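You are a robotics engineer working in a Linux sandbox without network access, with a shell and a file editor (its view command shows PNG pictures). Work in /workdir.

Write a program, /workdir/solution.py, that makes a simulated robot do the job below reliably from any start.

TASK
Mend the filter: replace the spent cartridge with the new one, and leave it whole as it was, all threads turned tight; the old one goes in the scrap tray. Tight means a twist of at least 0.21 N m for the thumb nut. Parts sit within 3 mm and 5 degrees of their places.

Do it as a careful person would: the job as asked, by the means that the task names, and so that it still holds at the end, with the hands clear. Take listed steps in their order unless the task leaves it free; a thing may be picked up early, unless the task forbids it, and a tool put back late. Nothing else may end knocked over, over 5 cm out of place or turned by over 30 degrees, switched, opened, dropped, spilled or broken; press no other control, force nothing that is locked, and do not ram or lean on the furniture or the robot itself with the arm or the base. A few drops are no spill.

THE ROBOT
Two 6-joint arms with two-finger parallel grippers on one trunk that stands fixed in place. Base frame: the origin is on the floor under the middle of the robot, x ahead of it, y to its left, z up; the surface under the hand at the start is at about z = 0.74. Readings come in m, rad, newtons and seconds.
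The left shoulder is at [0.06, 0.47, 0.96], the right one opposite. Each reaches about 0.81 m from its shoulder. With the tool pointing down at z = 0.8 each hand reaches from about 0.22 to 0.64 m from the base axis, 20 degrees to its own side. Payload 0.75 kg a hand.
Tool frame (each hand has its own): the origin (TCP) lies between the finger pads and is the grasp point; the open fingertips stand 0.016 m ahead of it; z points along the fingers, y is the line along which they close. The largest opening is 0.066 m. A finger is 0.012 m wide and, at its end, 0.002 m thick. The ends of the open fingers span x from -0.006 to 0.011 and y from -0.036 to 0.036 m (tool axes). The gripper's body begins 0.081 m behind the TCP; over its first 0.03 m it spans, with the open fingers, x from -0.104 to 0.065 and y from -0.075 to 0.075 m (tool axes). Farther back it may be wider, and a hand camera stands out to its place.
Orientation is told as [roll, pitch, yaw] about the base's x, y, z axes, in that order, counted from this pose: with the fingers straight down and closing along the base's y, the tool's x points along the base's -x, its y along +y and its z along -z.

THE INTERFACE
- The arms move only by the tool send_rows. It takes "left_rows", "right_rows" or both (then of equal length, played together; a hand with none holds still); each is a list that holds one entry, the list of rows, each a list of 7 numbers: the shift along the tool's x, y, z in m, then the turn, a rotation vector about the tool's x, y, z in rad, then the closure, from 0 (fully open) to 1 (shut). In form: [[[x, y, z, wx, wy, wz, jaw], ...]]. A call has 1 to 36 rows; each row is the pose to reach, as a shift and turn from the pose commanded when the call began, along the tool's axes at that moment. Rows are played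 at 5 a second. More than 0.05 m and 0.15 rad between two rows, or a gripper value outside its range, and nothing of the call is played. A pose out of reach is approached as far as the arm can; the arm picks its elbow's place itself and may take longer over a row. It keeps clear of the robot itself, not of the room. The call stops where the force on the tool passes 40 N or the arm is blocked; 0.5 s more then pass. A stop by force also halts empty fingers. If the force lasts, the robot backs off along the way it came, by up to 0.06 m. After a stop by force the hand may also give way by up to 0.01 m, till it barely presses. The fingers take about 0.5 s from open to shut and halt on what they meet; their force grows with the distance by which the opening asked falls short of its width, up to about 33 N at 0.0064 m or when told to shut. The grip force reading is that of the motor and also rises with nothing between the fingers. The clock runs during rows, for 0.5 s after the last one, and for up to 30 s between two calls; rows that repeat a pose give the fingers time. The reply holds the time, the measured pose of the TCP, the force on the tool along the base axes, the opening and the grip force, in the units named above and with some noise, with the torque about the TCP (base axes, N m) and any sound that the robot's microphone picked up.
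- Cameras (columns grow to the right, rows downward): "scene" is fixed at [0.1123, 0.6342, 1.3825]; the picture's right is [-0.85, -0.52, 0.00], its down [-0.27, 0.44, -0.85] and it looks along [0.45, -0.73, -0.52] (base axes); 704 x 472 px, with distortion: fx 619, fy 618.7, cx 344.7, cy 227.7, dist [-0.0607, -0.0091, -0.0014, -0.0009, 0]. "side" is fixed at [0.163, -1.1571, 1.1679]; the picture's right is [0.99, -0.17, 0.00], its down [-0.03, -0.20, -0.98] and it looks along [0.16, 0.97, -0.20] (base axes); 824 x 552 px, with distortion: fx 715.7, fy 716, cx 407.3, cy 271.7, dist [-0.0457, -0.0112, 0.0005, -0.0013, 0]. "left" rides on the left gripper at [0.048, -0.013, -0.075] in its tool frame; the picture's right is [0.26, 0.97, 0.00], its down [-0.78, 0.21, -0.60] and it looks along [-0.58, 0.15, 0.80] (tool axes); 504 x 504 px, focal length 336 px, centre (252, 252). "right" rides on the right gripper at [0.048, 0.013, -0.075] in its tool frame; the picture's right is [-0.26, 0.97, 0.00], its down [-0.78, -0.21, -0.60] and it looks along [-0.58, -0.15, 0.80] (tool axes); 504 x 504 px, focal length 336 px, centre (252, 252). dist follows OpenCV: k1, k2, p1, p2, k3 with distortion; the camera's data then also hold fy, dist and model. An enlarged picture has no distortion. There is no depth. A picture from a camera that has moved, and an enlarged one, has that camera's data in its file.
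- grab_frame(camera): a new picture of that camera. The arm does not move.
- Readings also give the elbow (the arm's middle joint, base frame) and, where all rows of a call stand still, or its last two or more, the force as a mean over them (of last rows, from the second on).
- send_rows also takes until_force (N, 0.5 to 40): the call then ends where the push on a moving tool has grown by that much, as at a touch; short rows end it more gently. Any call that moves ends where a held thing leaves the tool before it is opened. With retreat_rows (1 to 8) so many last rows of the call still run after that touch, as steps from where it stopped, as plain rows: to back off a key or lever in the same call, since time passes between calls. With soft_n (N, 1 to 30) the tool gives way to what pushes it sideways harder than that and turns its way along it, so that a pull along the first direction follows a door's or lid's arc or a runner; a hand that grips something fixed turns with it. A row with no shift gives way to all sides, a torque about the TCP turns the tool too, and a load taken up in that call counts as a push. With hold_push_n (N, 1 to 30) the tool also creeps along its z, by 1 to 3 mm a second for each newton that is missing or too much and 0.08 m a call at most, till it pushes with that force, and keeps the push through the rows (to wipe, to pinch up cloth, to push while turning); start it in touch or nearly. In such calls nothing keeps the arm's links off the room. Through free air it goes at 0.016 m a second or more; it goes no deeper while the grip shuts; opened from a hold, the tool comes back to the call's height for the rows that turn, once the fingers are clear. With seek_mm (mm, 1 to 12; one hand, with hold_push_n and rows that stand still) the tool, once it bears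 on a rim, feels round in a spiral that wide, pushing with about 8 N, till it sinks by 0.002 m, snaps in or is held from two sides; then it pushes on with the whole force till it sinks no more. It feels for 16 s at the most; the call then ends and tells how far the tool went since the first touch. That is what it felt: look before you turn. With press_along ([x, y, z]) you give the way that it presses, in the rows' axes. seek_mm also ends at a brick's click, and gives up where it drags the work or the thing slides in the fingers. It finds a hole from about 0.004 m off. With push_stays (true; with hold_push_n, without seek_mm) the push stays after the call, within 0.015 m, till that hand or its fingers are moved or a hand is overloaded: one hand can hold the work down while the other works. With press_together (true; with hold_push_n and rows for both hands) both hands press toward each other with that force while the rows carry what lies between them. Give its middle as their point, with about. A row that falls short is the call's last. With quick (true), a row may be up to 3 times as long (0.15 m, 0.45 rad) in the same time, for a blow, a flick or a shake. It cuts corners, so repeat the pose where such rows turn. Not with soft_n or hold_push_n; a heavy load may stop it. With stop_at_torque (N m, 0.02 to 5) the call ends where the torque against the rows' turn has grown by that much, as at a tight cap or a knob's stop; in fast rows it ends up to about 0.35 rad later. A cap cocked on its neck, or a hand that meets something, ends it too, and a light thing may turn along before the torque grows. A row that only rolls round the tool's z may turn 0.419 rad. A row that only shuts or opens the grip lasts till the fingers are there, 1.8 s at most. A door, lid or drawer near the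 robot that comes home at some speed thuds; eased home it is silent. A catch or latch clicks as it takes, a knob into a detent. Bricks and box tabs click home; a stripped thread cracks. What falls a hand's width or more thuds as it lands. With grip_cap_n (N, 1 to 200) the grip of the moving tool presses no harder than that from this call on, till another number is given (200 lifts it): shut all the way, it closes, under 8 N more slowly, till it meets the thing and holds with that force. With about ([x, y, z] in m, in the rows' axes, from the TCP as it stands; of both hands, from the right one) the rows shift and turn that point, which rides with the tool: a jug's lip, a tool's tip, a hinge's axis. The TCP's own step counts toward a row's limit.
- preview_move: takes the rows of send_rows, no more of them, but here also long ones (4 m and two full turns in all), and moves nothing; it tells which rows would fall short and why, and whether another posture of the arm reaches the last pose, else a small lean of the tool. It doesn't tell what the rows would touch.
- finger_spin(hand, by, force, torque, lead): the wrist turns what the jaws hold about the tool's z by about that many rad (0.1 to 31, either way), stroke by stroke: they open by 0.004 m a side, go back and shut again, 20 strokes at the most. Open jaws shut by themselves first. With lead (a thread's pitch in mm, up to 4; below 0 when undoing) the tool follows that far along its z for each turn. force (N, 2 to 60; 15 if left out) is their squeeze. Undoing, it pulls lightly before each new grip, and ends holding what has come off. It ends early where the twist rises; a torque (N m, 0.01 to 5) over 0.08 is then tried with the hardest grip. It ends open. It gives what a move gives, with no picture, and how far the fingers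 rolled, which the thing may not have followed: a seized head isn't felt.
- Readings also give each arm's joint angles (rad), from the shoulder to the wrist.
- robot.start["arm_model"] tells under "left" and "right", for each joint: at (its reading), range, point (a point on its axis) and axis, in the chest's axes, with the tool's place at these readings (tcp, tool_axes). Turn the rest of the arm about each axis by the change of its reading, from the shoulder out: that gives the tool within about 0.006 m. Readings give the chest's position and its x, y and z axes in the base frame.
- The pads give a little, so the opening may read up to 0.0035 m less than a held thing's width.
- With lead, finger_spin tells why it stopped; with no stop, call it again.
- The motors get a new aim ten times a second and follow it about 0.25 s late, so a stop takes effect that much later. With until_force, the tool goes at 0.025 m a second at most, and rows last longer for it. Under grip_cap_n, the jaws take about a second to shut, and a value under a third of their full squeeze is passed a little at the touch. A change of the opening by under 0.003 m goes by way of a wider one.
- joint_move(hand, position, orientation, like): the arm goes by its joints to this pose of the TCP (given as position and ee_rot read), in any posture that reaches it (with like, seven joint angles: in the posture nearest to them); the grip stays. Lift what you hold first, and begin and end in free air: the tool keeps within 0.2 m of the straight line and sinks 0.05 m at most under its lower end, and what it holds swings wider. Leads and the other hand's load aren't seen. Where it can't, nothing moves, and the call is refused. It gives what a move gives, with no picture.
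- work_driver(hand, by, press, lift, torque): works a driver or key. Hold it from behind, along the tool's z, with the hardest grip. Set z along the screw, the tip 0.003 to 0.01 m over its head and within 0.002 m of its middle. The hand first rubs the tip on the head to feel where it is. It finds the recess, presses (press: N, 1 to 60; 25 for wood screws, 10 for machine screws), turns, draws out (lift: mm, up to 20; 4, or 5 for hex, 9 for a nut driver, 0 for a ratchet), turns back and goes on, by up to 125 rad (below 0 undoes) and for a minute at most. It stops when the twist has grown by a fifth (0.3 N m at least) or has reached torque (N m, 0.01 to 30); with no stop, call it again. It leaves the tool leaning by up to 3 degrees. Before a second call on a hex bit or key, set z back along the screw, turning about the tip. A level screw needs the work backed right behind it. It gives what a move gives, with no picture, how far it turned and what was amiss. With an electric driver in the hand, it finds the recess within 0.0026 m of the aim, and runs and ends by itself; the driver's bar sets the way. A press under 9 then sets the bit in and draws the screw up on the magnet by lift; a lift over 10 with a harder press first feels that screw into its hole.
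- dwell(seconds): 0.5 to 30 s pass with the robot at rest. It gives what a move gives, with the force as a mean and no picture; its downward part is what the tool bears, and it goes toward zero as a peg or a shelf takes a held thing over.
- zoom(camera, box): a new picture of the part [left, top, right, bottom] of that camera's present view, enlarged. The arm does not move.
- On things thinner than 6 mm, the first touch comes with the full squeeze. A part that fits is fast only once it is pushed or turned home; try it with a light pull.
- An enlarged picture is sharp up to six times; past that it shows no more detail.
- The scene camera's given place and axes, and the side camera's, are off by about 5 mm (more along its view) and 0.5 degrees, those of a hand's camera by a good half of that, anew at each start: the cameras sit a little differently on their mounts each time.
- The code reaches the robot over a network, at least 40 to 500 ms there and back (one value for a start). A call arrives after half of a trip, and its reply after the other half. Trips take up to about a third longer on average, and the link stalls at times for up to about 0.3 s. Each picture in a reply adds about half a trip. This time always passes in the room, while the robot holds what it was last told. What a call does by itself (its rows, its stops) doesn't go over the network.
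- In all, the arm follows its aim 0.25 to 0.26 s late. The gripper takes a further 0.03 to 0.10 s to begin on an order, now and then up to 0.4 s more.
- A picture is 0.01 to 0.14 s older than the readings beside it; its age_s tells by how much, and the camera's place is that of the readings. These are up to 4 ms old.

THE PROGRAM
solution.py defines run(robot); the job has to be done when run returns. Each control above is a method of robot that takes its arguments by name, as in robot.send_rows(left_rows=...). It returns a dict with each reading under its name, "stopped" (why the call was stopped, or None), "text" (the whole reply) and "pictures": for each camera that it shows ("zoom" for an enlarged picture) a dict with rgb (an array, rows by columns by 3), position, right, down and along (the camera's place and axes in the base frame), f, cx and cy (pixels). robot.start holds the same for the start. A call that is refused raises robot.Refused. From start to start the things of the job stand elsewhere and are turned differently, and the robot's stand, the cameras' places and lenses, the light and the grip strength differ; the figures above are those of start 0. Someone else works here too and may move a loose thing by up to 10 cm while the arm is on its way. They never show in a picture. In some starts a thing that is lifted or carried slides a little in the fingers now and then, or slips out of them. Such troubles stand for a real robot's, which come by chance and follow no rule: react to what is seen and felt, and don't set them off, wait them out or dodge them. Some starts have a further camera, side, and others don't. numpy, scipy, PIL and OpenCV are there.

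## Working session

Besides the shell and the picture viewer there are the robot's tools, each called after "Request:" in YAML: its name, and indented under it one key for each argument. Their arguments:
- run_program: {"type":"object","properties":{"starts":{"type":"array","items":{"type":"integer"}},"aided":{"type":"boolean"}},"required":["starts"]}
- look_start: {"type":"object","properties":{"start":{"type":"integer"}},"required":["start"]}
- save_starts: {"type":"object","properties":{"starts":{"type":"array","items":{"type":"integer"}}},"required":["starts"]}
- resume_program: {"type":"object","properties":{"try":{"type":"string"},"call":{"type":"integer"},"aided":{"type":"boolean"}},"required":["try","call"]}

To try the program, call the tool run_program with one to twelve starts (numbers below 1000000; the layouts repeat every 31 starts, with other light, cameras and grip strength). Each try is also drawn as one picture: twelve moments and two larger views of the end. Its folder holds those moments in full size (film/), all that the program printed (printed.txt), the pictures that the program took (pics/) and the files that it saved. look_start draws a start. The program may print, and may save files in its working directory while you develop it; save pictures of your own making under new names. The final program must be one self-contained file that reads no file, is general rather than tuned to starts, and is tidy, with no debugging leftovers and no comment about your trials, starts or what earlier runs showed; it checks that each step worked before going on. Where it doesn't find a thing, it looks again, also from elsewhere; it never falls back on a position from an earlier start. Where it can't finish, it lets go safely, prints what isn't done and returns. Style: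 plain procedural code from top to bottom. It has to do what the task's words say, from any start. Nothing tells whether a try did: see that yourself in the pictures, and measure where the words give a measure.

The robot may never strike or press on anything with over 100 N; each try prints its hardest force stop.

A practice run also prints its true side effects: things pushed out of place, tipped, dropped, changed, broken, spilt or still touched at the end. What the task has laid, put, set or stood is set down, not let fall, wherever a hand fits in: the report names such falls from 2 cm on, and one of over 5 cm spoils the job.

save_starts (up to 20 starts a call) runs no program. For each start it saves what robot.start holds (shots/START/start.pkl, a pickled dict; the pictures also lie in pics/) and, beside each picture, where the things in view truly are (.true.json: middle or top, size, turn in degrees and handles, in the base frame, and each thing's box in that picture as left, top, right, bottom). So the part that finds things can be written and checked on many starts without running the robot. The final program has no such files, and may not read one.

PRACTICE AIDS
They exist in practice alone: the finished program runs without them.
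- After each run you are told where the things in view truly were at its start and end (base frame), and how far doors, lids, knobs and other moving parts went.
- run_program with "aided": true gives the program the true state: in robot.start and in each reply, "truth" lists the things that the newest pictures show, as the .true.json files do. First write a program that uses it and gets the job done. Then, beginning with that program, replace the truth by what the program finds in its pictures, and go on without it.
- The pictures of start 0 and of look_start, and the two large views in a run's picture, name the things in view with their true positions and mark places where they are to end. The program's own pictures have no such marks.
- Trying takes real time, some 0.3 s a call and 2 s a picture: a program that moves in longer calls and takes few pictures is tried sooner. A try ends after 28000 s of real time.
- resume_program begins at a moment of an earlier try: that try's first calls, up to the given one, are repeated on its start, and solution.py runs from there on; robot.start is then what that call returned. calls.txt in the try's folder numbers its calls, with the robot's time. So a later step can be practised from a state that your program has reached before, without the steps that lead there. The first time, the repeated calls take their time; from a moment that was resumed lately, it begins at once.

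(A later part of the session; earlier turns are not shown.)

```bash
cd /workdir && cat src/c_see.py src/d_shapes.py
```

```text
# ---------------------------------------------------------------- outlines in pictures

# What falls across an edge, from the inside of a thing to its outside, as weights on R, G, B.
CHANNELS = {'blue': (-1, 0, 1), 'plate': (1.3, -2.2, 0.9), 'dark': (-0.33, -0.33, -0.33),
            'black': (0, -0.3, -0.7), 'red': (0.5, -0.5, 0), 'any': (0, 0, 0)}


def project(picture, points):
    """Pixels of points given in the camera's frame."""
    depth = np.maximum(points[..., 2], 1e-3)
    x, y = points[..., 0] / depth, points[..., 1] / depth
    if picture.get('dist') is not None:
        k1, k2, p1, p2, k3 = picture['dist']
        s = np.minimum(x * x + y * y, 1.0)
        g = 1 + s * (k1 + s * (k2 + s * k3))
        x, y = (x * g + 2 * p1 * x * y + p2 * (s + 2 * x * x),
                y * g + p1 * (s + 2 * y * y) + 2 * p2 * x * y)
    return np.stack([picture['f'] * x + picture['cx'] - 0.5,
                     picture.get('fy', picture['f']) * y + picture['cy'] - 0.5], -1)


def camera_pose(picture):
    return pose(picture['position'],
                nearest_rotation([picture['right'], picture['down'], picture['along']]))


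def colour_gains(picture):
    """The gains on R, G and B that take out a camera's colour cast, judged by the green of the table."""
    pixels = cv2.blur(picture['rgb'], (5, 5)).reshape(-1, 3).astype(np.float32)
    R, G, B = pixels.T
    table = pixels[(2 * G - R - B > 0.04 * (R + G + B)) & (G > 100) & (G < 245)]
    if len(table) < 2000:
        return np.ones(3)
    return np.clip([0.864, 1, 0.923] * np.median(table[:, 1:2] / table, 0), 0.8, 1.25)


def prepare(picture, gains):
    """Adds the smoothed image in standard colours, where it is overexposed, and the camera's pose."""
    image = cv2.GaussianBlur(picture['rgb'].astype(np.float32), (0, 0), 0.8)
    glare = (image > [210, 246, 210]).all(2).astype(np.uint8)
    image *= gains * 190 / max(np.percentile(image[::4, ::4, 1], 85), 60)
    return dict(picture, image=image, glare=glare, pose=camera_pose(picture),
                masked=np.zeros(image.shape[:2], np.uint8))


def outline(edges, eye, spacing):
    """Points of a thing's edges as seen from eye: place, tangent, way out, channel, edge number."""
    parts = []
    for number, (kind, channel, *size) in enumerate(edges):
        if kind == 'line':
            a, b, out = map(np.array, size[:3])
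            count = max(3, int(np.linalg.norm(b - a) / spacing))
            points = a + np.outer((np.arange(count) + 0.5) / count, b - a)
            if (eye - a) @ out > 0:
                points = points - UP * size[3]
            along = np.tile((b - a) / np.linalg.norm(b - a), (count, 1))
            out = np.tile(out, (count, 1))
        elif kind == 'sides':
            radius, low, high = size
            if np.hypot(*eye[:2]) < 1.3 * radius:
                continue
            count = max(3, int((high - low) / spacing))
            half = np.arccos(radius / np.hypot(*eye[:2]))
            angle = np.repeat(np.arctan2(eye[1], eye[0]) + np.array([-half, half]), count)
            out = np.c_[np.cos(angle), np.sin(angle), 0 * angle]
            heights = low + (high - low) * (np.arange(count) + 0.5) / count
            points = radius * out + np.outer(np.tile(heights, 2), UP)
            along = np.tile(UP, (2 * count, 1))
        else:
            radius, height, chamfer = (*size, 0.0)[:3]
            angle = np.linspace(0, 2 * np.pi, max(16, int(2 * np.pi * radius / spacing)), False)
            out = np.c_[np.cos(angle), np.sin(angle), 0 * angle]
            if kind != 'ring':
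                out = out[(out @ eye > radius) == (kind == 'near')]
            points, along = radius * out + UP * height, np.cross(UP, out)
            points += chamfer * (UP - out) * (eye[2] - height < radius - out @ eye)[:, None]
        parts.append((points, along, out, np.tile(CHANNELS[channel], (len(points), 1)),
                      np.full(len(points), number)))
    return [np.concatenate(column) for column in zip(*parts)]


def hidden(points, eye, solids):
    """Which points lie behind one of the upright cylinders (radius, low, high)."""
    ray = eye - points
    a = (ray[:, :2] ** 2).sum(1) + 1e-12
    b = (points[:, :2] * ray[:, :2]).sum(1)
    rise = np.where(np.abs(ray[:, 2]) < 1e-9, 1e-9, ray[:, 2])
    result = np.zeros(len(points), bool)
    for radius, low, high in solids:
        root = np.sqrt(np.maximum(b * b - a * ((points[:, :2] ** 2).sum(1) - radius ** 2), 0))
        ends = np.sort([(low - points[:, 2]) / rise, (high - points[:, 2]) / rise], axis=0)
        enter = np.maximum(np.maximum((-b - root) / a, ends[0]), 0)
        leave = np.minimum(np.minimum((-b + root) / a, ends[1]), 1)
        result |= (leave - enter) * np.linalg.norm(ray, axis=1) > 0.002
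    return result


def visible_edges(picture, T, shape, covers, spacing):
    """The edge points in sight of a thing at T: place, pixel, normal in the picture, channel."""
    seen = inverse(picture['pose']) @ T
    eye = inverse(seen)[:3, 3]
    points, along, out, channel, number = outline(shape['edges'], eye, spacing)
    good = (apply(seen, points)[:, 2] > 0.02) & ~hidden(points, eye, shape['solids'])
    for other, solids in covers:
        into = inverse(other) @ T
        good &= ~hidden(apply(into, points), apply(into, eye), solids)
    pixel = project(picture, apply(seen, points))
    along = project(picture, apply(seen, points + 1e-4 * along)) - pixel
    out = project(picture, apply(seen, points + 1e-4 * out)) - pixel
    normal = np.c_[along[:, 1], -along[:, 0]] / (np.linalg.norm(along, axis=1)[:, None] + 1e-12)
    normal[(normal * out).sum(1) < 0] *= -1
    good &= (pixel > 3).all(1) & (pixel < np.array(picture['masked'].shape[::-1]) - 4).all(1)
    good[good] = picture['masked'][pixel[good, 1].astype(int), pixel[good, 0].astype(int)] == 0
    return points[good], pixel[good], normal[good], channel[good], number[good]


def sample(image, pixels):
    return cv2.remap(image, pixels[..., 0].astype(np.float32), pixels[..., 1].astype(np.float32),
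                     cv2.INTER_LINEAR, borderMode=cv2.BORDER_REPLICATE)


def contrast(drop, channel):
    """How well the colour drops (points, places, 3) agree with each point's channel."""
    strength = np.einsum('npc,nc->np', drop, channel)
    free = ~channel.any(1)
    strength[free] = np.linalg.norm(drop[free], axis=2) / 1.7
    return np.maximum(strength, 0)


def profiles(picture, pixel, normal, channel, reach):
    """Edge strength at every half pixel up to reach on both sides of each point."""
    places = np.arange(-reach - 1, reach + 1.01, 0.5)
    colour = sample(picture['image'], pixel[:, None] + normal[:, None] * places[None, :, None])
    return contrast(colour[:, :-4] - colour[:, 4:], channel)


def nearest_peaks(strength, reach, width):
    """For each profile the offset of its most likely edge, and how clear that edge is."""
    places = np.arange(strength.shape[1]) * 0.5 - reach
    peak = np.zeros(strength.shape, bool)
    middle = strength[:, 1:-1]
    peak[:, 1:-1] = (middle >= strength[:, :-2]) & (middle > strength[:, 2:]) & (middle > 4)
    score = peak * strength / (strength + 25) * np.exp(-0.5 * (places / width) ** 2)
    rows, k = np.arange(len(strength)), np.clip(score.argmax(1), 1, strength.shape[1] - 2)
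    a, b, c = strength[rows, k - 1], strength[rows, k], strength[rows, k + 1]
    fine = np.clip(0.5 * (a - c) / np.minimum(a - 2 * b + c, -1e-6), -1, 1)
    return places[k] + 0.5 * fine, peak[rows, k] * b / (b + 10)


def edge_motion(picture, T, points, normal):
    """How far each edge point moves along its normal for each nudge of the thing."""
    seen = inverse(picture['pose']) @ T
    pixel = project(picture, apply(seen, points))
    return np.stack([((project(picture, apply(seen @ nudge(e), points)) - pixel) * normal).sum(1)
                     for e in 1e-5 * np.eye(6)], 1) / 1e-5


def pivoted(shifts, turns, pivot):
    """The spread of a round thing that may shift, and turn about the point at pivot on its axis."""
    spread = np.diag([*shifts, *turns, 1e-4])
    spread[:2, 3:5] = pivot * np.array([[0, -turns[1]], [turns[0], 0]])
    return spread


def search(picture, T, shape, covers, spread, rng):
    """A rough pose near T, by drawing ever narrower clouds of poses and scoring their edges."""
    points, pixel, normal, channel, _ = visible_edges(picture, T, shape, covers, shape['spacing'] * 2)
    if len(points) < 8:
        return T
    motion = edge_motion(picture, T, points, normal) @ spread
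    wander = np.median(np.linalg.norm(motion, axis=1))
    reach = int(np.clip(4 * wander, 8, 90))
    strength = profiles(picture, pixel, normal, channel, reach)
    strength = (strength / (strength + 20)).astype(np.float32)
    mean, cloud = np.zeros(6), np.eye(6)
    for level in range(7):
        blur = max(0.8, 0.3 * wander * 0.65 ** level)
        soft = cv2.GaussianBlur(strength, (int(blur * 8) | 1, 1), 2 * blur) * np.sqrt(blur)
        draws = rng.multivariate_normal(mean, cloud, 1200)
        draws[0] = mean
        column = np.clip(((draws @ motion.T + reach) * 2 + 0.5).astype(int), 0, soft.shape[1] - 1)
        score = soft[np.arange(len(soft)), column].sum(1) - 0.3 * (draws ** 2).sum(1)
        best = draws[np.argsort(-score)[:30]]
        mean, cloud = best[:10].mean(0), 1.3 * np.cov(best.T) + 1e-5 * np.eye(6)
    return T @ nudge(spread @ mean)


def refine(picture, T, shape, covers, prior, spread):
    """Draws the outline onto the nearest edges. Returns the pose, its match and its points."""
    stiffness = np.linalg.inv(spread @ spread.T)
    for width in (3, 2, 1.5, 1, 1, 1):
        points, pixel, normal, channel, _ = visible_edges(picture, T, shape, covers, shape['spacing'])
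        if len(points) < 15:
            return T, 0.0, 0
        reach = int(3 * width) + 1
        off, weight = nearest_peaks(profiles(picture, pixel, normal, channel, reach), reach, 1.5 * width)
        weight = weight / (1 + (off / (1.3 * width)) ** 2) ** 2
        J = edge_motion(picture, T, points, normal)
        T = T @ nudge(np.linalg.solve(J.T @ (J * weight[:, None]) / 2 + stiffness,
                                      J.T @ (weight * off) / 2 - stiffness @ between(prior, T)))
    # An edge with glare on both sides speaks neither for the pose nor against it.
    blind = sample(picture['glare'], pixel[:, None] + normal[:, None] * [[-3], [0], [3]]).all(1)
    return T, np.maximum(weight, 0.28 * blind).mean(), len(points)


def fit(picture, prior, shape, spread, covers=(), tries=3):
    """The pose of a thing expected at prior, with its match (0 to 1) and number of edge points.

    spread is the square root of the prior's covariance, in the thing's own axes.
    """
    rng = np.random.default_rng(0)
    stiffness = np.linalg.inv(spread @ spread.T)
    results = [refine(picture, prior, shape, covers, prior, spread)]
    for _ in range(tries):
        rough = search(picture, prior, shape, covers, spread, rng)
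        rough = search(picture, rough, shape, covers, 0.3 * spread, rng)
        results.append(refine(picture, rough, shape, covers, prior, spread))
    merit = [match * count - 0.5 * between(prior, T) @ stiffness @ between(prior, T)
             for T, match, count in results]
    best = results[int(np.argmax(merit))]
    picture.setdefault('marks', []).append(visible_edges(picture, best[0], shape, covers, shape['spacing'] * 1.5)[1])  #D
    return best


# ---------------------------------------------------------------- the things

def ring(radius, height, count=10):
    angle = np.arange(count) * 2 * np.pi / count
    return np.c_[radius * np.cos(angle), radius * np.sin(angle), np.full(count, height)]


def column(low, high):
    return np.outer(np.linspace(low, high, 5), UP)


def slab_edges(channel, x, y, height):
    """The outline of a slab that reaches x and y to each side."""
    edges = []
    for s in (-1, 1):
        edges += [('line', channel, (s * x, -y, height), (s * x, y, height), (s, 0, 0), height),
                  ('line', channel, (-x, s * y, height), (x, s * y, height), (0, s, 0), height)]
    return edges


# Each thing stands on its origin. Edges are what the outline fit looks for, solids what hides other
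# edges, slabs its flat parts, and patches the colours by which it is first found on the table.
CARTRIDGE = {
    'edges': [('ring', 'any', 0.023, 0.094), ('near', 'any', 0.023, 0.087), ('ring', 'dark', 0.0086, 0.094),
              ('sides', 'any', 0.023, 0.002, 0.092), ('near', 'any', 0.023, 0.0)],
    'solids': [(0.023, 0.0, 0.094)], 'rings': [(0.023, 0.007), (0.023, 0.087), (0.0086, 0.0), (0.0086, 0.094)],
    'spacing': 0.0015, 'radius': 0.023, 'height': 0.094, 'pad': 0.072, 'shut': 0.041, 'tilts': (-0.45, 1.15)}
SHAPES = {
    'base': {
        'edges': [*slab_edges('plate', 0.052, 0.091, 0.0034), ('near', 'blue', 0.037, 0.004),
                  ('sides', 'blue', 0.037, 0.006, 0.036), ('far', 'blue', 0.037, 0.038)],
        'slabs': [(0.056, 0.095, 0.004), (0.012, 0.075, 0.035)],
        'solids': [(0.037, 0.004, 0.038), (0.004, 0.038, 0.151)], 'spacing': 0.0025, 'height': 0.151,
        'patches': [('blue', ring(0.023, 0.134)), ('blue', ring(0.035, 0.03)), ('dark', ring(0.008, 0.155)),
                    ('not green', ring(0.047, 0.004)), ('table', ring(0.125, 0.0, 16))]},
    'new': dict(CARTRIDGE, colours=('pale', 'not green'),
                patches=[('white', ring(0.016, 0.094)), ('not dark', column(0.02, 0.07)),
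                         ('not table', np.vstack([column(-0.01, 0.04), ring(0.003, 0.094, 4)])),
                         ('table', ring(0.04, 0.0, 16)), ('table', ring(0.034, 0.094, 16))]),
    'spent': dict(CARTRIDGE, colours=('brown', 'brown'), tilts=(-0.45, 0.9),
                  patches=[('brown', ring(0.016, 0.094)), ('brown', column(0.02, 0.07))]),
    'bell': {
        'edges': [('near', 'blue', 0.029, 0.097), ('near', 'any', 0.029, 0.102), ('ring', 'any', 0.0048, 0.104),
                  ('far', 'blue', 0.029, 0.102, 0.002), ('sides', 'any', 0.029, 0.01, 0.1)],
        'solids': [(0.029, 0.0, 0.102)], 'rings': [(0.029, 0.097), (0.0048, 0.104)], 'colours': ('bluish', 'blue'),
        'spacing': 0.002, 'radius': 0.029, 'height': 0.104, 'pad': 0.086, 'shut': 0.053, 'tilts': (-0.45, 1.15),
        'patches': [('blue', ring(0.014, 0.104)), ('blue', ring(0.024, 0.104)), ('table', ring(0.04, 0.104, 16))]},
    'nut': {
        'edges': [('far', 'black', 0.0161, 0.021), ('sides', 'black', 0.0161, 0.007, 0.021),
                  ('near', 'black', 0.0161, 0.007), ('ring', 'any', 0.0043, 0.021)],
        'solids': [(0.0161, 0.007, 0.021), (0.008, 0.0, 0.007)], 'rings': [(0.0043, 0.0), (0.0043, 0.021)],
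        'spacing': 0.0012, 'radius': 0.016, 'height': 0.021, 'pad': 0.014, 'shut': 0.0225, 'tilts': (-0.6, 0.8),
        'patches': [('black', ring(0.01, 0.018)), ('black', ring(0.01, 0.01)), ('not black', ring(0.026, 0.014, 16))]},
    'tray': {
        'edges': slab_edges('red', 0.075, 0.06, 0.028), 'slabs': [(0.077, 0.062, 0.028), (0.071, 0.056, 0.004)],
        'solids': [], 'spacing': 0.003, 'radius': 0.09, 'height': 0.028,
        'patches': [('ruddy', ring(0.025, 0.01)), ('ruddy', ring(0.057, 0.02, 16)), ('table', ring(0.1, 0.02, 24))]},
}
SEAT = {'spent': 0.030, 'new': 0.030, 'bell': 0.030, 'nut': 0.134}
ROD_TIP = 0.151
BEHIND = 0.09       # from so far behind the filter's axis on, tall things may stand

# One finger of the open hand in the tool's frame: outer edge, tip, inner edge; and a hull round it.
FINGER = np.array([[12.36, 43.71, -4.0], [8.2, 35.32, 16.03], [7.07, 33.12, 16.3],
                   [-1.49, 32.98, 16.1], [-9.66, 35.21, -7.0]]) * 1e-3
FINGER_HULL = np.array([[9, 35, 17], [8, 32, 17], [-3, 32, 17], [-26, 38, -50], [-26, 80, -50],
                        [24, 62, -45]]) * 1e-3


def finger_shape():
    edges = []
    for side in (1, -1):
        p = FINGER * [1, side, 1]
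        edges += [('line', 'dark', p[0], p[1], (1, 0, 0), 0), ('line', 'dark', p[2], p[3], (0, -side, 1), 0),
                  ('line', 'dark', p[3], p[4], (-1, -side, 0), 0)]
    return {'edges': edges, 'solids': [], 'spacing': 0.0006}


def assembled(parts):
    """The base with parts on it, given as heights by name, as one shape."""
    shape = dict(SHAPES['base'])
    for name, z in parts.items():
        edges = [(kind, channel, radius, size[0] + z, *(h + z * (kind == 'sides') for h in size[1:]))
                 for kind, channel, radius, *size in SHAPES[name]['edges'] if radius > 0.01]
        shape['edges'] = shape['edges'] + (edges if name != 'spent' or 'bell' not in parts else [])
        shape['solids'] = shape['solids'] + [(r, low + z, high + z) for r, low, high in SHAPES[name]['solids']]
    if not parts:
        shape['edges'] = shape['edges'] + [('sides', 'any', 0.004, 0.046, 0.149)]
    return shape


def all_round(name):
    """A part's shape with the edges that may show whichever way up it is."""
    shape = SHAPES[name]
    rims = [(radius, z) for radius, *ends in shape['solids'] for z in ends] + shape['rings']
    return dict(shape, edges=[('sides', 'any', *solid) for solid in shape['solids']]
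                + [('ring', 'any', *rim) for rim in rims])


def shape_seen(picture, name, T):
    """The shape by which a part at T is best followed in a picture."""
    eye = apply(inverse(T), picture['pose'][:3, 3])
    return SHAPES[name] if eye[2] > SHAPES[name]['height'] + 0.02 else all_round(name)


def middle(name, T):
    return apply(T, UP * SHAPES[name]['height'] / 2)


def lowest(name, T):
    """The height of the lowest point of a part at T."""
    return T[2, 3] + min(z * T[2, 2] - radius * np.sin(lean(T))
                         for radius, *ends in SHAPES[name]['solids'] for z in ends)


def resting(name, place, angle, yaw=0.0):
    """The pose of a part that rests on a place, with its top leant by angle toward yaw."""
    T = pose(np.zeros(3), turn(UP * yaw) @ turn([0, angle, 0]))
    return shifted(T, place - np.r_[middle(name, T)[:2], lowest(name, T)])


def lying_patches(name, yaw):
    """The colours on and round a long part that lies with its top toward yaw."""
    radius, height, (body, top) = (SHAPES[name][key] for key in ('radius', 'height', 'colours'))
    core, aside = column(0.1 * height, 0.9 * height), np.array([0, radius + 0.012, 0])
    around = np.vstack([core + aside, core - aside, -0.03 * UP, (height + 0.03) * UP])
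    T = resting(name, np.zeros(3), np.pi / 2, yaw)
    return [(body, apply(T, core)), (top, apply(T, ring(radius / 2, height - 0.002, 4))),
            ('not ' + body, apply(T, around))]


# ---------------------------------------------------------------- finding things on the table

GRID_STEP = 0.005
GRID = np.stack(np.meshgrid(np.arange(0.12, 0.76, GRID_STEP), np.arange(-0.6, 0.6, GRID_STEP), [TABLE],
                            indexing='ij'), -1)[:, :, 0]


def distances(place):
    return np.linalg.norm(GRID[..., :2] - place[:2], axis=2)


def depth_in(cells):
    """For each cell how far it lies inside a set of cells."""
    return cv2.distanceTransform(cells.astype(np.uint8), cv2.DIST_L2, 5) * GRID_STEP


def colour_maps(picture):
    """For each colour of the job how much each pixel looks like it, from 0 to 1."""
    def above(value, limit, soft):
        return np.clip(0.5 + (value - limit) / soft, 0, 1)

    R, G, B = picture['image'].transpose(2, 0, 1)
    total = R + G + B + 30
    green = above((2 * G - R - B) / total, 0.04, 0.03) * above(total, 200, 80)
    table = np.maximum(green, picture['glare'])
    red = above((R - G) / total, 0.12, 0.06) * above((B - G) / total, -0.05, 0.04)
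    brown = above((R - B) / total, 0.12, 0.06) * above((G - B) / total, 0.05, 0.04)
    dark, bluish = above(-total, -230, 100), above((B - R) / total, 0.08, 0.06)
    grey = (1 - table) * (1 - bluish) * (1 - np.maximum(red, brown))
    maps = {'green': green, 'table': table, 'dark': dark, 'white': (1 - green) * above(total, 520, 120),
            'bluish': bluish, 'blue': above((B - R) / total, 0.15, 0.1), 'brown': brown,
            'ruddy': np.maximum(red, brown), 'pale': grey * (1 - dark), 'black': grey * above(-total, -330, 100)}
    return {**maps, **{'not ' + colour: 1 - share for colour, share in maps.items()}}


def on_grid(picture, colours, offset, unseen):
    """The colour map's value at each table cell shifted by offset."""
    seen = apply(inverse(picture['pose']), GRID + offset)
    pixel = project(picture, seen).astype(np.float32)
    pixel[(seen[..., 2] < 0.03) | (np.hypot(seen[..., 0], seen[..., 1]) > 1.2 * seen[..., 2])] = -10
    colours = np.where(picture['masked'] > 0, unseen, colours).astype(np.float32)
    return cv2.remap(colours, pixel[..., 0], pixel[..., 1], cv2.INTER_LINEAR,
                     borderMode=cv2.BORDER_CONSTANT, borderValue=unseen)


def candidates(picture, patches, allowed=True, count=3, apart=0.035):
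    """The places on the table whose colours best suit some patches, each with its score."""
    maps = colour_maps(picture)
    shares = [np.mean([on_grid(picture, maps[colour], point, 0.3) for point in points], 0)
              for colour, points in patches]
    score = np.prod(shares, 0) ** (1 / len(shares)) * allowed
    places = []
    for _ in range(count):
        best = np.unravel_index(score.argmax(), score.shape)
        near = distances(GRID[best]) < apart
        if score[best] > 0.5:
            places.append((GRID[near & (score > score[best] - 0.02)].mean(0), score[best]))
        score = score * ~near
    return places
```

```bash
cd /workdir && cat src/e_look.py src/f_plan.py
```

```text
# ---------------------------------------------------------------- looking

# Doubt about an arm's six joint offsets and its shift, before and after it has first seen the filter.
FIRST_DOUBT = np.array([0.012, 0.012, 0.012, 0.03, 0.03, 0.045, 0.015, 0.015, 0.003])
LATER_DOUBT = np.array([0.003, 0.003, 0.003, 0.008, 0.008, 0.008, 0.002, 0.002, 0.002])


def grab(S, camera):
    return prepare(S['robot'].grab_frame(camera=camera)['pictures'][camera], S['gains'][camera])


def calibrate_mount(S, hand):
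    """Finds from the open fingers how the camera really sits on the hand."""
    arm = S[hand]
    picture = grab(S, hand)
    T, match, _ = fit(picture, arm['read'], finger_shape(), np.diag([0.003] * 3 + [0.002] * 3), tries=4)
    print('mount', hand, mm(between(arm['read'], T)), round(match, 2))  #D
    if match > arm.get('mount match', 0.4):
        arm['mount'], arm['mount match'] = inverse(T) @ arm['read'], match
    return match


def mask(picture, corners):
    """Rules out what lies behind the hull of some points, given in the camera's frame."""
    hull = cv2.convexHull(np.clip(project(picture, corners), -3e4, 3e4).astype(np.int32))
    cv2.fillConvexPoly(picture['masked'], hull, 1)
    cv2.polylines(picture['masked'], [hull], True, 1, 5)


def photo(S, hand):
    """A picture from a hand, with the camera's corrected pose and the fingers masked."""
    arm = S[hand]
    picture = grab(S, hand)
    picture['on tool'] = arm['mount'] @ inverse(forward(arm, arm['q'])[0]) @ picture['pose']
    picture['pose'] = true_pose(arm) @ picture['on tool']
    for side in (1, -1):
        corners = (FINGER_HULL + [0, (arm['width'] - OPENING) / 2, 0]) * [1, side, 1]
        mask(picture, apply(inverse(picture['on tool']), corners))
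    return picture


def mask_load(S, hand, picture):
    """The picture with the part that the hand holds, if any, masked too."""
    name = S[hand]['holds']
    if name:
        corners = np.vstack([ring(SHAPES[name]['radius'] + 0.003, z, 16) for z in (0, SHAPES[name]['height'])])
        mask(picture, apply(inverse(picture['pose']) @ S['at'][name], corners))
    return picture


def covers(S, *ignored):
    """What may hide an edge: the solids of all known things but the ignored ones."""
    return [(T, SHAPES[name]['solids']) for name, T in S['at'].items() if name not in ignored]


def locate_hand(S, hand, picture, doubt=LATER_DOUBT):
    """Corrects the arm's error from where the filter shows in its picture. Tells whether it did."""
    arm, base = S[hand], S['at']['base']

    def apparent(error):
        return picture['pose'] @ inverse(true_pose(arm, error=error) @ picture['on tool']) @ base

    A = np.stack([between(base, apparent(arm['error'] + e)) / 1e-5 for e in 1e-5 * np.eye(9)], 1) * doubt
    T, match, count = fit(picture, base, assembled(S['mounted']), np.linalg.cholesky(A @ A.T),
                          covers(S, 'base', *S['mounted']), tries=5 if doubt is FIRST_DOUBT else 2)
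    before = true_pose(arm)  #D
    good = match > 0.33 and count > 100
    if good:
        for _ in range(3):
            arm['error'] = arm['error'] + doubt * (np.linalg.pinv(A) @ between(apparent(arm['error']), T))
        picture['pose'] = true_pose(arm) @ picture['on tool']
    print('  hand', hand, 'fix', mm(miss(true_pose(arm), before)), 'match %.2f' % match, count); show(S, picture, 'locate')  #D
    return good


def outlook(arm, angle):
    """A pose high over the table, turned by angle from straight ahead toward the robot's middle."""
    shoulder = arm['points'][1]
    ahead = np.array([np.cos(angle), -np.sign(shoulder[1]) * np.sin(angle), 0])
    return tool_pose(arm, shoulder * [1, 1, 0] + 0.3 * ahead + UP * (TABLE + 0.29), -0.15)


def sight(S, hand, tilt, doubt=LATER_DOUBT):
    """Brings an empty hand to a view of the filter and corrects the arm's error there."""
    arm, foot = S[hand], S['at']['base'][:3, 3]
    ahead = turn(UP * heading(arm, foot))[:, 0]
    for back, height in ((0.04, 0.2), (0.09, 0.24), (0.14, 0.22)):
        back += 0.05 * (doubt is FIRST_DOUBT) + 0.9 * height * np.tan(min(tilt, 0.7))
        travel(S, hand, tool_pose(arm, foot - back * ahead + UP * height, min(tilt, 0.7)))
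        if locate_hand(S, hand, photo(S, hand), doubt):
            return
    raise Unfinished('the %s hand cannot make out the filter' % hand)


def spot_filter(S, picture):
    """Takes the filter's place from a picture, if it shows there."""
    spread = np.diag([0.008, 0.008, 0.004, 0.025, 0.025, 0.15])
    fits = [fit(picture, pose(place, turn(UP * yaw)), assembled(S['mounted']), spread, tries=1)
            for place, _ in candidates(picture, SHAPES['base']['patches'], count=2) for yaw in np.arange(-1.2, 1.8, 0.4)]
    T, match, count = max(fits, key=lambda result: result[1] * result[2], default=(None, 0, 0))
    print('filter', T if T is None else mm(T[:3, 3]), round(match, 2), count)  #D
    if match < 0.38 or count < 200:
        return False
    eye, ray = picture['pose'][:3, 3], T[:3, 3] - picture['pose'][:3, 3]
    S['at']['base'] = upright(pose(eye + ray * (TABLE - eye[2]) / ray[2], T[:3, :3]))
    for name, z in S['mounted'].items():
        S['at'][name] = shifted(S['at']['base'], UP * z)
    return True


def find_filter(S):
    for camera, picture in sorted(S['robot'].start['pictures'].items()):
        if camera not in HANDS and spot_filter(S, prepare(picture, S['gains'][camera])):
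            return
    for hand in HANDS:
        for angle in (0.6, 1.0, 0.2):
            travel(S, hand, outlook(S[hand], angle))
            if spot_filter(S, photo(S, hand)):
                return
        park(S, hand)
    raise Unfinished('the filter was not found')


def measure(S, picture, name, expected, doubt):
    """The pose of a part that is within about doubt of where it is expected, and its match."""
    height, standing = SHAPES[name]['height'], lean(expected) < 0.01
    if standing:
        spread = pivoted([doubt, doubt, 0.003], [0.015, 0.015], 0.0)
    else:
        spread = pivoted([0.8 * doubt, doubt, doubt], [min(1.8 * doubt / height, 0.2)] * 2, height / 2)
    T, match, count = fit(picture, expected, shape_seen(picture, name, expected), spread, covers(S, name), tries=2)
    print('  see', name, mm(miss(T, expected))[:5], 'match %.2f' % match, count, 'lean %.2f low %.3f' % (lean(T), lowest(name, T) - TABLE))  #D
    if standing:
        likely, T = abs(T[2, 3] - expected[2, 3]) < 0.012 and lean(T) < 0.1, pose(T[:3, 3])
    else:
        likely = lowest(name, T) > TABLE - 0.055 * np.linalg.norm((picture['pose'] - T)[:3, 3])
    return (T, match) if likely and match > 0.36 and count > 40 else (None, 0.0)


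def measure_tray(S, picture, place):
    """The pose of the tray that stands near a place, and its match."""
    spread = np.diag([0.008, 0.008, 0.002, 0.01, 0.01, 0.15])
    fits = [fit(picture, pose(place, turn(UP * yaw)), SHAPES['tray'], spread, covers(S), tries=1)
            for yaw in np.arange(8) * np.pi / 8]
    T, match, count = max(fits, key=lambda result: result[1] * result[2])
    print('  tray fit', mm(T[:3, 3]), 'yaw %.2f match %.2f' % (np.arctan2(T[1, 0], T[0, 0]), match), count)  #D
    return upright(T), match * min(count / 120, 1)


def nut_posture(S, picture, place, angles=(0.0, 0.72, np.pi / 2, np.pi)):
    """The pose of the nut that rests on a place, leant by about one of the angles, and its match."""
    finds = []
    for angle in angles:
        free = np.sin(angle) > 0.01
        spread = pivoted([0.004] * 3, [0.25 if free else 0.02, 0.1 if free else 0.02], SHAPES['nut']['height'] / 2)
        for yaw in np.arange(8 if free else 1) * np.pi / 4:
            T, match, count = fit(picture, resting('nut', place, angle, yaw), all_round('nut'), spread,
                                  covers(S, 'nut'), tries=2)
            if match > 0.38:
                merit = (match - 0.3) * count - 1500 * abs(lowest('nut', T) - place[2])
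                finds.append((merit, T if angle else pose(T[:3, 3]), match))
    print('  posture', [(int(m), round(float(lean(T)), 2), round(float(k), 2)) for m, T, k in sorted(finds, key=lambda f: -f[0])[:4]])  #D
    return max(finds, key=lambda found: found[0], default=(0, None, 0.0))[1:]


def identify(S, picture, name, place):
    """The pose of a thing whose colours show at a place on the table, and the match of its outline."""
    if name == 'tray':
        return measure_tray(S, picture, place)
    if name == 'nut':
        return pose(place), nut_posture(S, picture, place)[1]
    return measure(S, picture, name, pose(place), 0.006)


def open_ground(S, margin):
    """The cells in reach on which a thing may rest.

    They lie at the filter, in the tray, or by no more than a margin off the ground that has been seen bare.
    """
    labels = cv2.connectedComponents(S['bare'].astype(np.uint8))[1]
    table = labels == np.bincount(labels[S['bare']], minlength=1).argmax()
    allowed = depth_in(~table) - depth_in(table) < margin
    for other in {'base', 'tray'} & set(S['at']):
        allowed |= distances(S['at'][other][:3, 3]) < 0.11
    span = np.minimum(*(distances(S[hand]['points'][1]) for hand in HANDS))
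    return allowed & (distances(S['at']['base'][:3, 3]) > 0.045) & (span < 0.68)


def in_sight(S, picture, name):
    """The cells over which the middle of a standing thing would not be hidden by another."""
    points = GRID.reshape(-1, 3) + UP * SHAPES[name]['height'] / 2
    behind = [hidden(apply(inverse(T), points), apply(inverse(T), picture['pose'][:3, 3]), solids)
              for T, solids in covers(S, name)]
    return ~np.any(behind, 0).reshape(GRID.shape[:2])


def spot_thing(S, pictures, name):
    """Takes the place of a thing that stands on the table from the picture that shows it best."""
    shape, finds = SHAPES[name], []
    least_score, least_match = {'tray': (0.75, 0.3), 'nut': (0.8, 0.42)}.get(name, (0.5, 0.47))
    # Other small black things lie on the table, so the nut is sought only where it has been bare.
    ground = open_ground(S, -0.012 if name == 'nut' else shape['radius'] + 0.012)
    for picture in pictures:
        allowed = ground & (in_sight(S, picture, name) | (name == 'tray'))
        for place, score in candidates(picture, shape['patches'], allowed, 4, max(shape['radius'], 0.035)):
            print('  candidate', name, mm(place), round(score, 2))  #D
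            if score > least_score:
                T, match = identify(S, picture, name, place)
                finds += [(match * score, T)] * int(match > least_match)
    if finds:
        S['at'][name] = at_height(max(finds, key=lambda found: found[0])[1], TABLE)
    return bool(finds)


def can_lie(S, name, T, ground):
    """Whether a long part at T has its middle over the ground and stays out of the filter's body."""
    core = apply(inverse(S['at']['base']) @ T, column(0, SHAPES[name]['height']))
    radius, _, top = np.array(SHAPES['base']['solids'][0]) + SHAPES[name]['radius'] - 0.012
    return (ground[distances(middle(name, T)) < GRID_STEP].any()
            and not np.any((np.hypot(core[:, 0], core[:, 1]) < radius) & (core[:, 2] < top)))


def spot_fallen(S, pictures, name):
    """Takes the pose of a long part that lies on its side from the picture that shows it best."""
    ground, finds = open_ground(S, 0.0), []
    for picture in pictures if 'colours' in SHAPES[name] else ():
        guesses = [(score, resting(name, place, np.pi / 2, yaw)) for yaw in np.arange(16) * np.pi / 8
                   for place, score in candidates(picture, lying_patches(name, yaw), ground, 2)]
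        for score, guess in sorted(guesses, key=lambda guess: -guess[0])[:8]:
            T, match = measure(S, picture, name, guess, 0.008)
            if match * score > 0.35 and can_lie(S, name, T, ground):
                sunk, ray = max(TABLE - lowest(name, T), 0), picture['pose'][:3, 3] - middle(name, T)
                finds.append((match * score - 4 * sunk, shifted(T, ray * sunk / ray[2])))
    print('  fallen', [(round(m, 2), mm(middle(name, T))) for m, T in sorted(finds, key=lambda f: -f[0])[:3]])  #D
    if finds:
        S['at'][name] = max(finds, key=lambda found: found[0])[1]
    return bool(finds)


def table_shares(S, picture):
    """How much each cell looks like bare table; glare counts as such only in front of the white leaflet."""
    maps = colour_maps(picture)
    return np.where(GRID[..., 0] < S['at']['base'][0, 3] + BEHIND,
                    on_grid(picture, maps['table'], 0, -1.0), on_grid(picture, maps['green'], 0, -1.0))


def survey(S, hand, angles=(1.0, 0.6, 0.2)):
    """Looks over a hand's side of the table and returns the pictures.

    It notes where the table is clear now, and where it has ever been seen bare.
    """
    pictures = []
    for angle in angles:
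        travel(S, hand, outlook(S[hand], angle))
        pictures.append(mask_load(S, hand, photo(S, hand)))
        show(S, pictures[-1], 'survey')  #D
    shares = np.max([table_shares(S, picture) for picture in pictures], 0)
    S['clear'] = np.where(shares < 0, S['clear'], shares > 0.5)
    S['bare'] = S['bare'] | S['clear']
    return pictures


def find(S, hand, name):
    """Finds a thing on the table anew, with this hand's camera or else with the other's too."""
    for angles in ((1.0, 0.6, 0.2), (0.0, 0.4, 0.8, 1.2)):
        pictures = survey(S, hand, angles)
        if spot_thing(S, pictures, name):
            return
        park(S, hand)
        more = survey(S, OTHER[hand], angles)
        park(S, OTHER[hand])
        if spot_thing(S, more, name) or spot_fallen(S, pictures + more, name):
            return
    raise Unfinished('the %s was not found' % NAMES[name])


def park(S, hand):
    travel(S, hand, outlook(S[hand], 0.5))


def ground_is(picture, place, colour, radius):
    """Whether all that a picture shows of the ground round a place has the colour."""
    shares = on_grid(picture, colour_maps(picture)[colour], 0, -1.0)
    shares = shares[(distances(place) < radius) & (shares >= 0)]
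    print('  ground', colour, len(shares), round(float(shares.mean()), 2) if len(shares) else None)  #D
    return np.sum(shares < 0.5) <= 3 + 0.1 * len(shares)


# ---------------------------------------------------------------- choosing grips and places
#
# A grip's tilt is the angle between the fingers and the part's axis. Its roll is the angle
# by which the hand is turned about the vertical from the direction of its arm.

PAD_AHEAD = 0.007       # from the TCP to the middle of the pads
CARRY = 0.170           # height of a carried part's foot over the table
MOST_ROLL = 2.85
NO_ROOM = 6             # hindrance from which on a hand would run into something
TRUNK_FRONT = 0.15      # a hand near the table has to stay ahead of this


def hand_points():
    """Points on the outside of the open hand and in the way of its closing fingers, in the tool's frame."""
    x, y, z = np.linspace(-0.104, 0.068, 14), np.linspace(-0.075, 0.075, 13), np.linspace(-0.19, -0.078, 8)
    body = [np.stack(np.meshgrid(*face), -1).reshape(-1, 3) for face in ((x, y, z[-1:]), (x[[0, -1]], y, z))]
    tip = np.array([[-0.004, 0.033, 0.008], [0.009, 0.04, 0.008]])
    root = np.array([[-0.026, 0.075, -0.05], [0.024, 0.062, -0.05]])
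    finger = np.vstack([tip + share * (root - tip) for share in np.linspace(0, 1, 7)])
    finger = np.vstack([finger, [0.002, 0.02, 0.008], [0.002, 0.027, 0.008]])
    return np.vstack([*body, finger, finger * [1, -1, 1]])


HAND_POINTS = hand_points()


def reliefs(S, *ignored):
    """How high all but the ignored parts reach over each cell: as they are, and widened by one and by two cells."""
    # What stands on ground that never was bare is taken to be low, but behind the filter to rise steeply.
    depth = GRID[..., 0]
    front = np.maximum.accumulate(np.where(S['bare'], depth, S['at']['base'][0, 3] + BEHIND))
    heights = np.where(S['bare'], 0, np.clip(2.5 * (depth - front), 0.028, 0.26))
    heights[depth < TRUNK_FRONT] = 0.21
    for other in ('tray', 'base'):
        for *reach, height in SHAPES[other]['slabs']:
            heights[(np.abs(apply(inverse(S['at'][other]), GRID)[..., :2]) < reach).all(2)] = height
    for other in set(S['at']) - set(ignored):
        T = S['at'][other]
        for radius, low, high in SHAPES[other]['solids']:
            for point in apply(T, column(low, high)):
                top = point[2] + radius * np.sin(lean(T)) - TABLE
                heights = np.maximum(heights, top * (distances(point) < max(radius, 0.008)))
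    return [TABLE + cv2.dilate(heights, np.ones((size, size), np.uint8)) for size in (1, 3, 5)]


def hindrance(arm, T, heights):
    """How badly the open hand fits in at a pose, and its arm reaches there; 0 means with ease."""
    points = apply(T, HAND_POINTS)
    cells = np.clip(np.rint((points - GRID[0, 0])[:, :2] / GRID_STEP).astype(int), 0, np.array(GRID.shape[:2]) - 1)
    inside = [0.008 + np.max(level[cells[:, 0], cells[:, 1]] - points[:, 2]) for level in heights]
    wrist = stretch(arm, T)
    return (np.clip(inside, 0, [0.05, 0.02, 0.02]) @ [200, 50, 20] + 100 * max(wrist - REACH, 0.16 - wrist, 0)
            + 10 * max(STRAIGHT + 0.1 - wrist_bend(arm, T), 0))


def grasp_pose(arm, name, T, tilt, roll=0.0):
    """The tool's pose round a part at T. A part that is not on end decides the roll itself."""
    pad = apply(T, UP * SHAPES[name]['pad'])
    pad[2] = max(pad[2], TABLE + 0.012)
    if np.sin(lean(T)) > 0.15:
        roll += np.angle(complex(*T[:2, 2]) * np.exp(-1j * (heading(arm, pad) + roll)))
    facing = turn(UP * (heading(arm, pad) + np.clip(roll, -MOST_ROLL, MOST_ROLL)))
    slant = np.clip(tilt - lean(T), *SHAPES[name]['tilts'])
    return pose(pad, facing @ turn([0, -slant, 0]) @ DOWN) @ pose([0, 0, -PAD_AHEAD])


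def approach(arm, name, T, tilt, roll=0.0, away=0.0):
    """The grasp pose as far as the arm reaches it, drawn back and up by away."""
    tool = grasp_pose(arm, name, T, tilt, roll)
    return shifted(within_reach(arm, tool, apply(tool, UP * PAD_AHEAD)) @ pose([0, 0, -away]), UP * away)


def grip_tilt(arm):
    return (np.arctan2(arm['grip'][2, 0], -arm['grip'][2, 2]) + 1) % (2 * np.pi) - 1


def release_lean(name, tilt):
    """How a part in a grip is set down: upright or nearly if the hand can lean so far, else on its side."""
    excess = tilt - SHAPES[name]['tilts'][1]
    return max(excess, 0.0 if excess < 0.25 else np.pi / 2)


def holding(arm, place):
    """The tool's pose that has the held part rest on a place, as far as the arm reaches."""
    T = resting(arm['holds'], place, arm['lean']) @ inverse(arm['grip'])
    for _ in range(2):
        yaw = heading(arm, T[:3, 3]) + arm['roll'] - np.arctan2(-T[0, 1], T[1, 1])
        T = pose(place, turn(UP * yaw)) @ pose(-place) @ T
    return within_reach(arm, T, place)


def own_hand(S, name):
    """The hand that is nearer to where a part belongs."""
    place = S['at']['tray' if name == 'spent' else 'base'][:3, 3]
    return min(HANDS, key=lambda hand: gap(S[hand]['points'][1], place))


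def working_tilt(S, hand, name):
    """The tilt that a hand needs to carry a part over the rod, or a loose spent cartridge over the tray."""
    place = S['at']['tray' if name == 'spent' and name not in S['mounted'] else 'base'][:3, 3]
    top = place + UP * (CARRY + SHAPES[name]['pad'] + PAD_AHEAD)
    return 0.0 if name == 'nut' else max(least_tilt(S[hand], top), 0.15)


def suits(S, hand, name, tilt):
    """Whether a part in such a grip can go straight to where it belongs."""
    if name in ('nut', 'spent'):
        return hand == own_hand(S, name) and (name == 'spent' or abs(tilt) < 0.12)
    return -0.12 < tilt - working_tilt(S, hand, name) < 0.35


def best_grip(S, name, *ignored):
    """The cheapest way to take a loose part: its cost, the hand, the part's pose, the tilt and the roll."""
    postures = [S['at'][name]]
    if name in ('new', 'spent') and lean(postures[0]) > 0.5:
        postures.append(postures[0] @ pose(UP * SHAPES[name]['height'], turn([np.pi, 0, 0])))
    heights, choices = reliefs(S, name, *ignored), []
    for hand, T in product(HANDS, postures):
        arm, wanted, slants = S[hand], working_tilt(S, hand, name), np.arange(*SHAPES[name]['tilts'], 0.15)
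        if np.sin(lean(T)) > 0.15:
            rolls = [np.angle(complex(*T[:2, 2]) * np.exp(-1j * heading(arm, T[:3, 3])))]
        else:
            slants, rolls = [wanted, *slants], np.linspace(-MOST_ROLL, MOST_ROLL, 19)
        for tilt in lean(T) + np.array(slants):
            release = release_lean(name, tilt)
            cost = (wanted + abs(tilt - release - wanted) + 0.1 * gap(arm['points'][1], T[:3, 3])
                    + 1.5 * (not suits(S, hand, name, tilt)) + 1.5 * release * (name != 'spent'))
            for roll in rolls:
                trouble = hindrance(arm, grasp_pose(arm, name, T, tilt, roll), heights)
                choices.append((cost + 0.25 * abs(roll) + trouble + 100 * (trouble > NO_ROOM), hand, T, tilt, roll))
    return min(choices, key=lambda choice: choice[0])


def choose_grip(S, name):
    """The hand, tilt and roll with which a part is held, or else is best taken."""
    for hand in HANDS:
        if S[hand]['holds'] == name:
            return hand, grip_tilt(S[hand]), 0.0
    if name in S['mounted']:
        return own_hand(S, name), working_tilt(S, own_hand(S, name), name), 0.0
    cost, hand, S['at'][name], tilt, roll = best_grip(S, name)
    print('grip', name, hand, 'cost %.2f tilt %.2f roll %.2f lean %.2f' % (cost, tilt, roll, lean(S['at'][name])), mm(middle(name, S['at'][name]) - S['at']['base'][:3, 3]))  #D
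    if cost > 100:
        raise Unfinished('no hand can get at the %s' % NAMES[name])
    return hand, tilt, roll


def side_step(S, name):
    """How far beside a lying part's middle the hand comes down, so that a finger parts it from what it has rolled against."""
    T = S['at'][name]
    across, pad = np.cross(UP, T[:3, 2]), apply(T, UP * SHAPES[name]['pad'])
    near = GRID[(reliefs(S, name)[0] > TABLE + 0.015) & (distances(pad) < 0.05)]
    side = np.sign(np.sum((pad - near) @ across)) * (name != 'nut' and lean(T) > 1)
    return side * across * (OPENING / 2 - SHAPES[name]['radius'] + 0.002)


def free_spot(S, hand):
    """A bare place for the held part, not behind the filter, with room to set it down and to take it again."""
    arm, foot = S[hand], S['at']['base'][:3, 3]
    name, lying = arm['holds'], arm['lean'] > 1
    taker = own_hand(S, name) if name in ('nut', 'spent') else hand
    heights = reliefs(S, name)
    clear = (S['clear'] & (heights[0] == TABLE)).astype(np.uint8)
    room = depth_in(cv2.morphologyEx(clear, cv2.MORPH_CLOSE, np.ones((3, 3), np.uint8)))
    span, depth = distances(arm['points'][1]), GRID[..., 0]
    margins = [room - 0.05 - 0.2 * lying * SHAPES[name]['height'], span - 0.28, 3 * (0.57 - span), foot[0] + 0.015 - depth]
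    margins += [distances(middle(other, T)) - (0.07 if 'nut' in (name, other) else 0.12)
                for other, T in S['at'].items() if other != name and other not in S['mounted']]
    score = (np.minimum(np.min(margins, 0), 0.015) + 0.05 * (depth - distances(foot)))[::2, ::2].ravel()
    places, best = GRID[::2, ::2].reshape(-1, 3), (-np.inf, None)
    for k in np.argsort(-score):
        if score[k] < best[0] or room[::2, ::2].ravel()[k] < 0.03:
            continue
        T = resting(name, places[k], np.pi / 2 * lying, heading(arm, places[k]))
        again = grasp_pose(S[taker], name, T, 0.0 if lying else working_tilt(S, taker, name))
        trouble = hindrance(arm, holding(arm, places[k]), heights) + 0.5 * hindrance(S[taker], again, heights)
        best = max(best, (score[k] - 0.015 * trouble, k, trouble))
    if best[0] < -0.08:
        raise Unfinished('there is no free place on the table')
    print('spot', name, mm(places[best[1]] - foot), 'margins', mm([m[::2, ::2].ravel()[best[1]] for m in margins]), 'trouble %.2f' % best[2]); LOG.append(dict(kind='bare', hand=hand, bare=S['clear'].copy(), all=S['bare'].copy(), spot=places[best[1]], things={k: v.copy() for k, v in S['at'].items()}))  #D
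    return places[best[1]]
```

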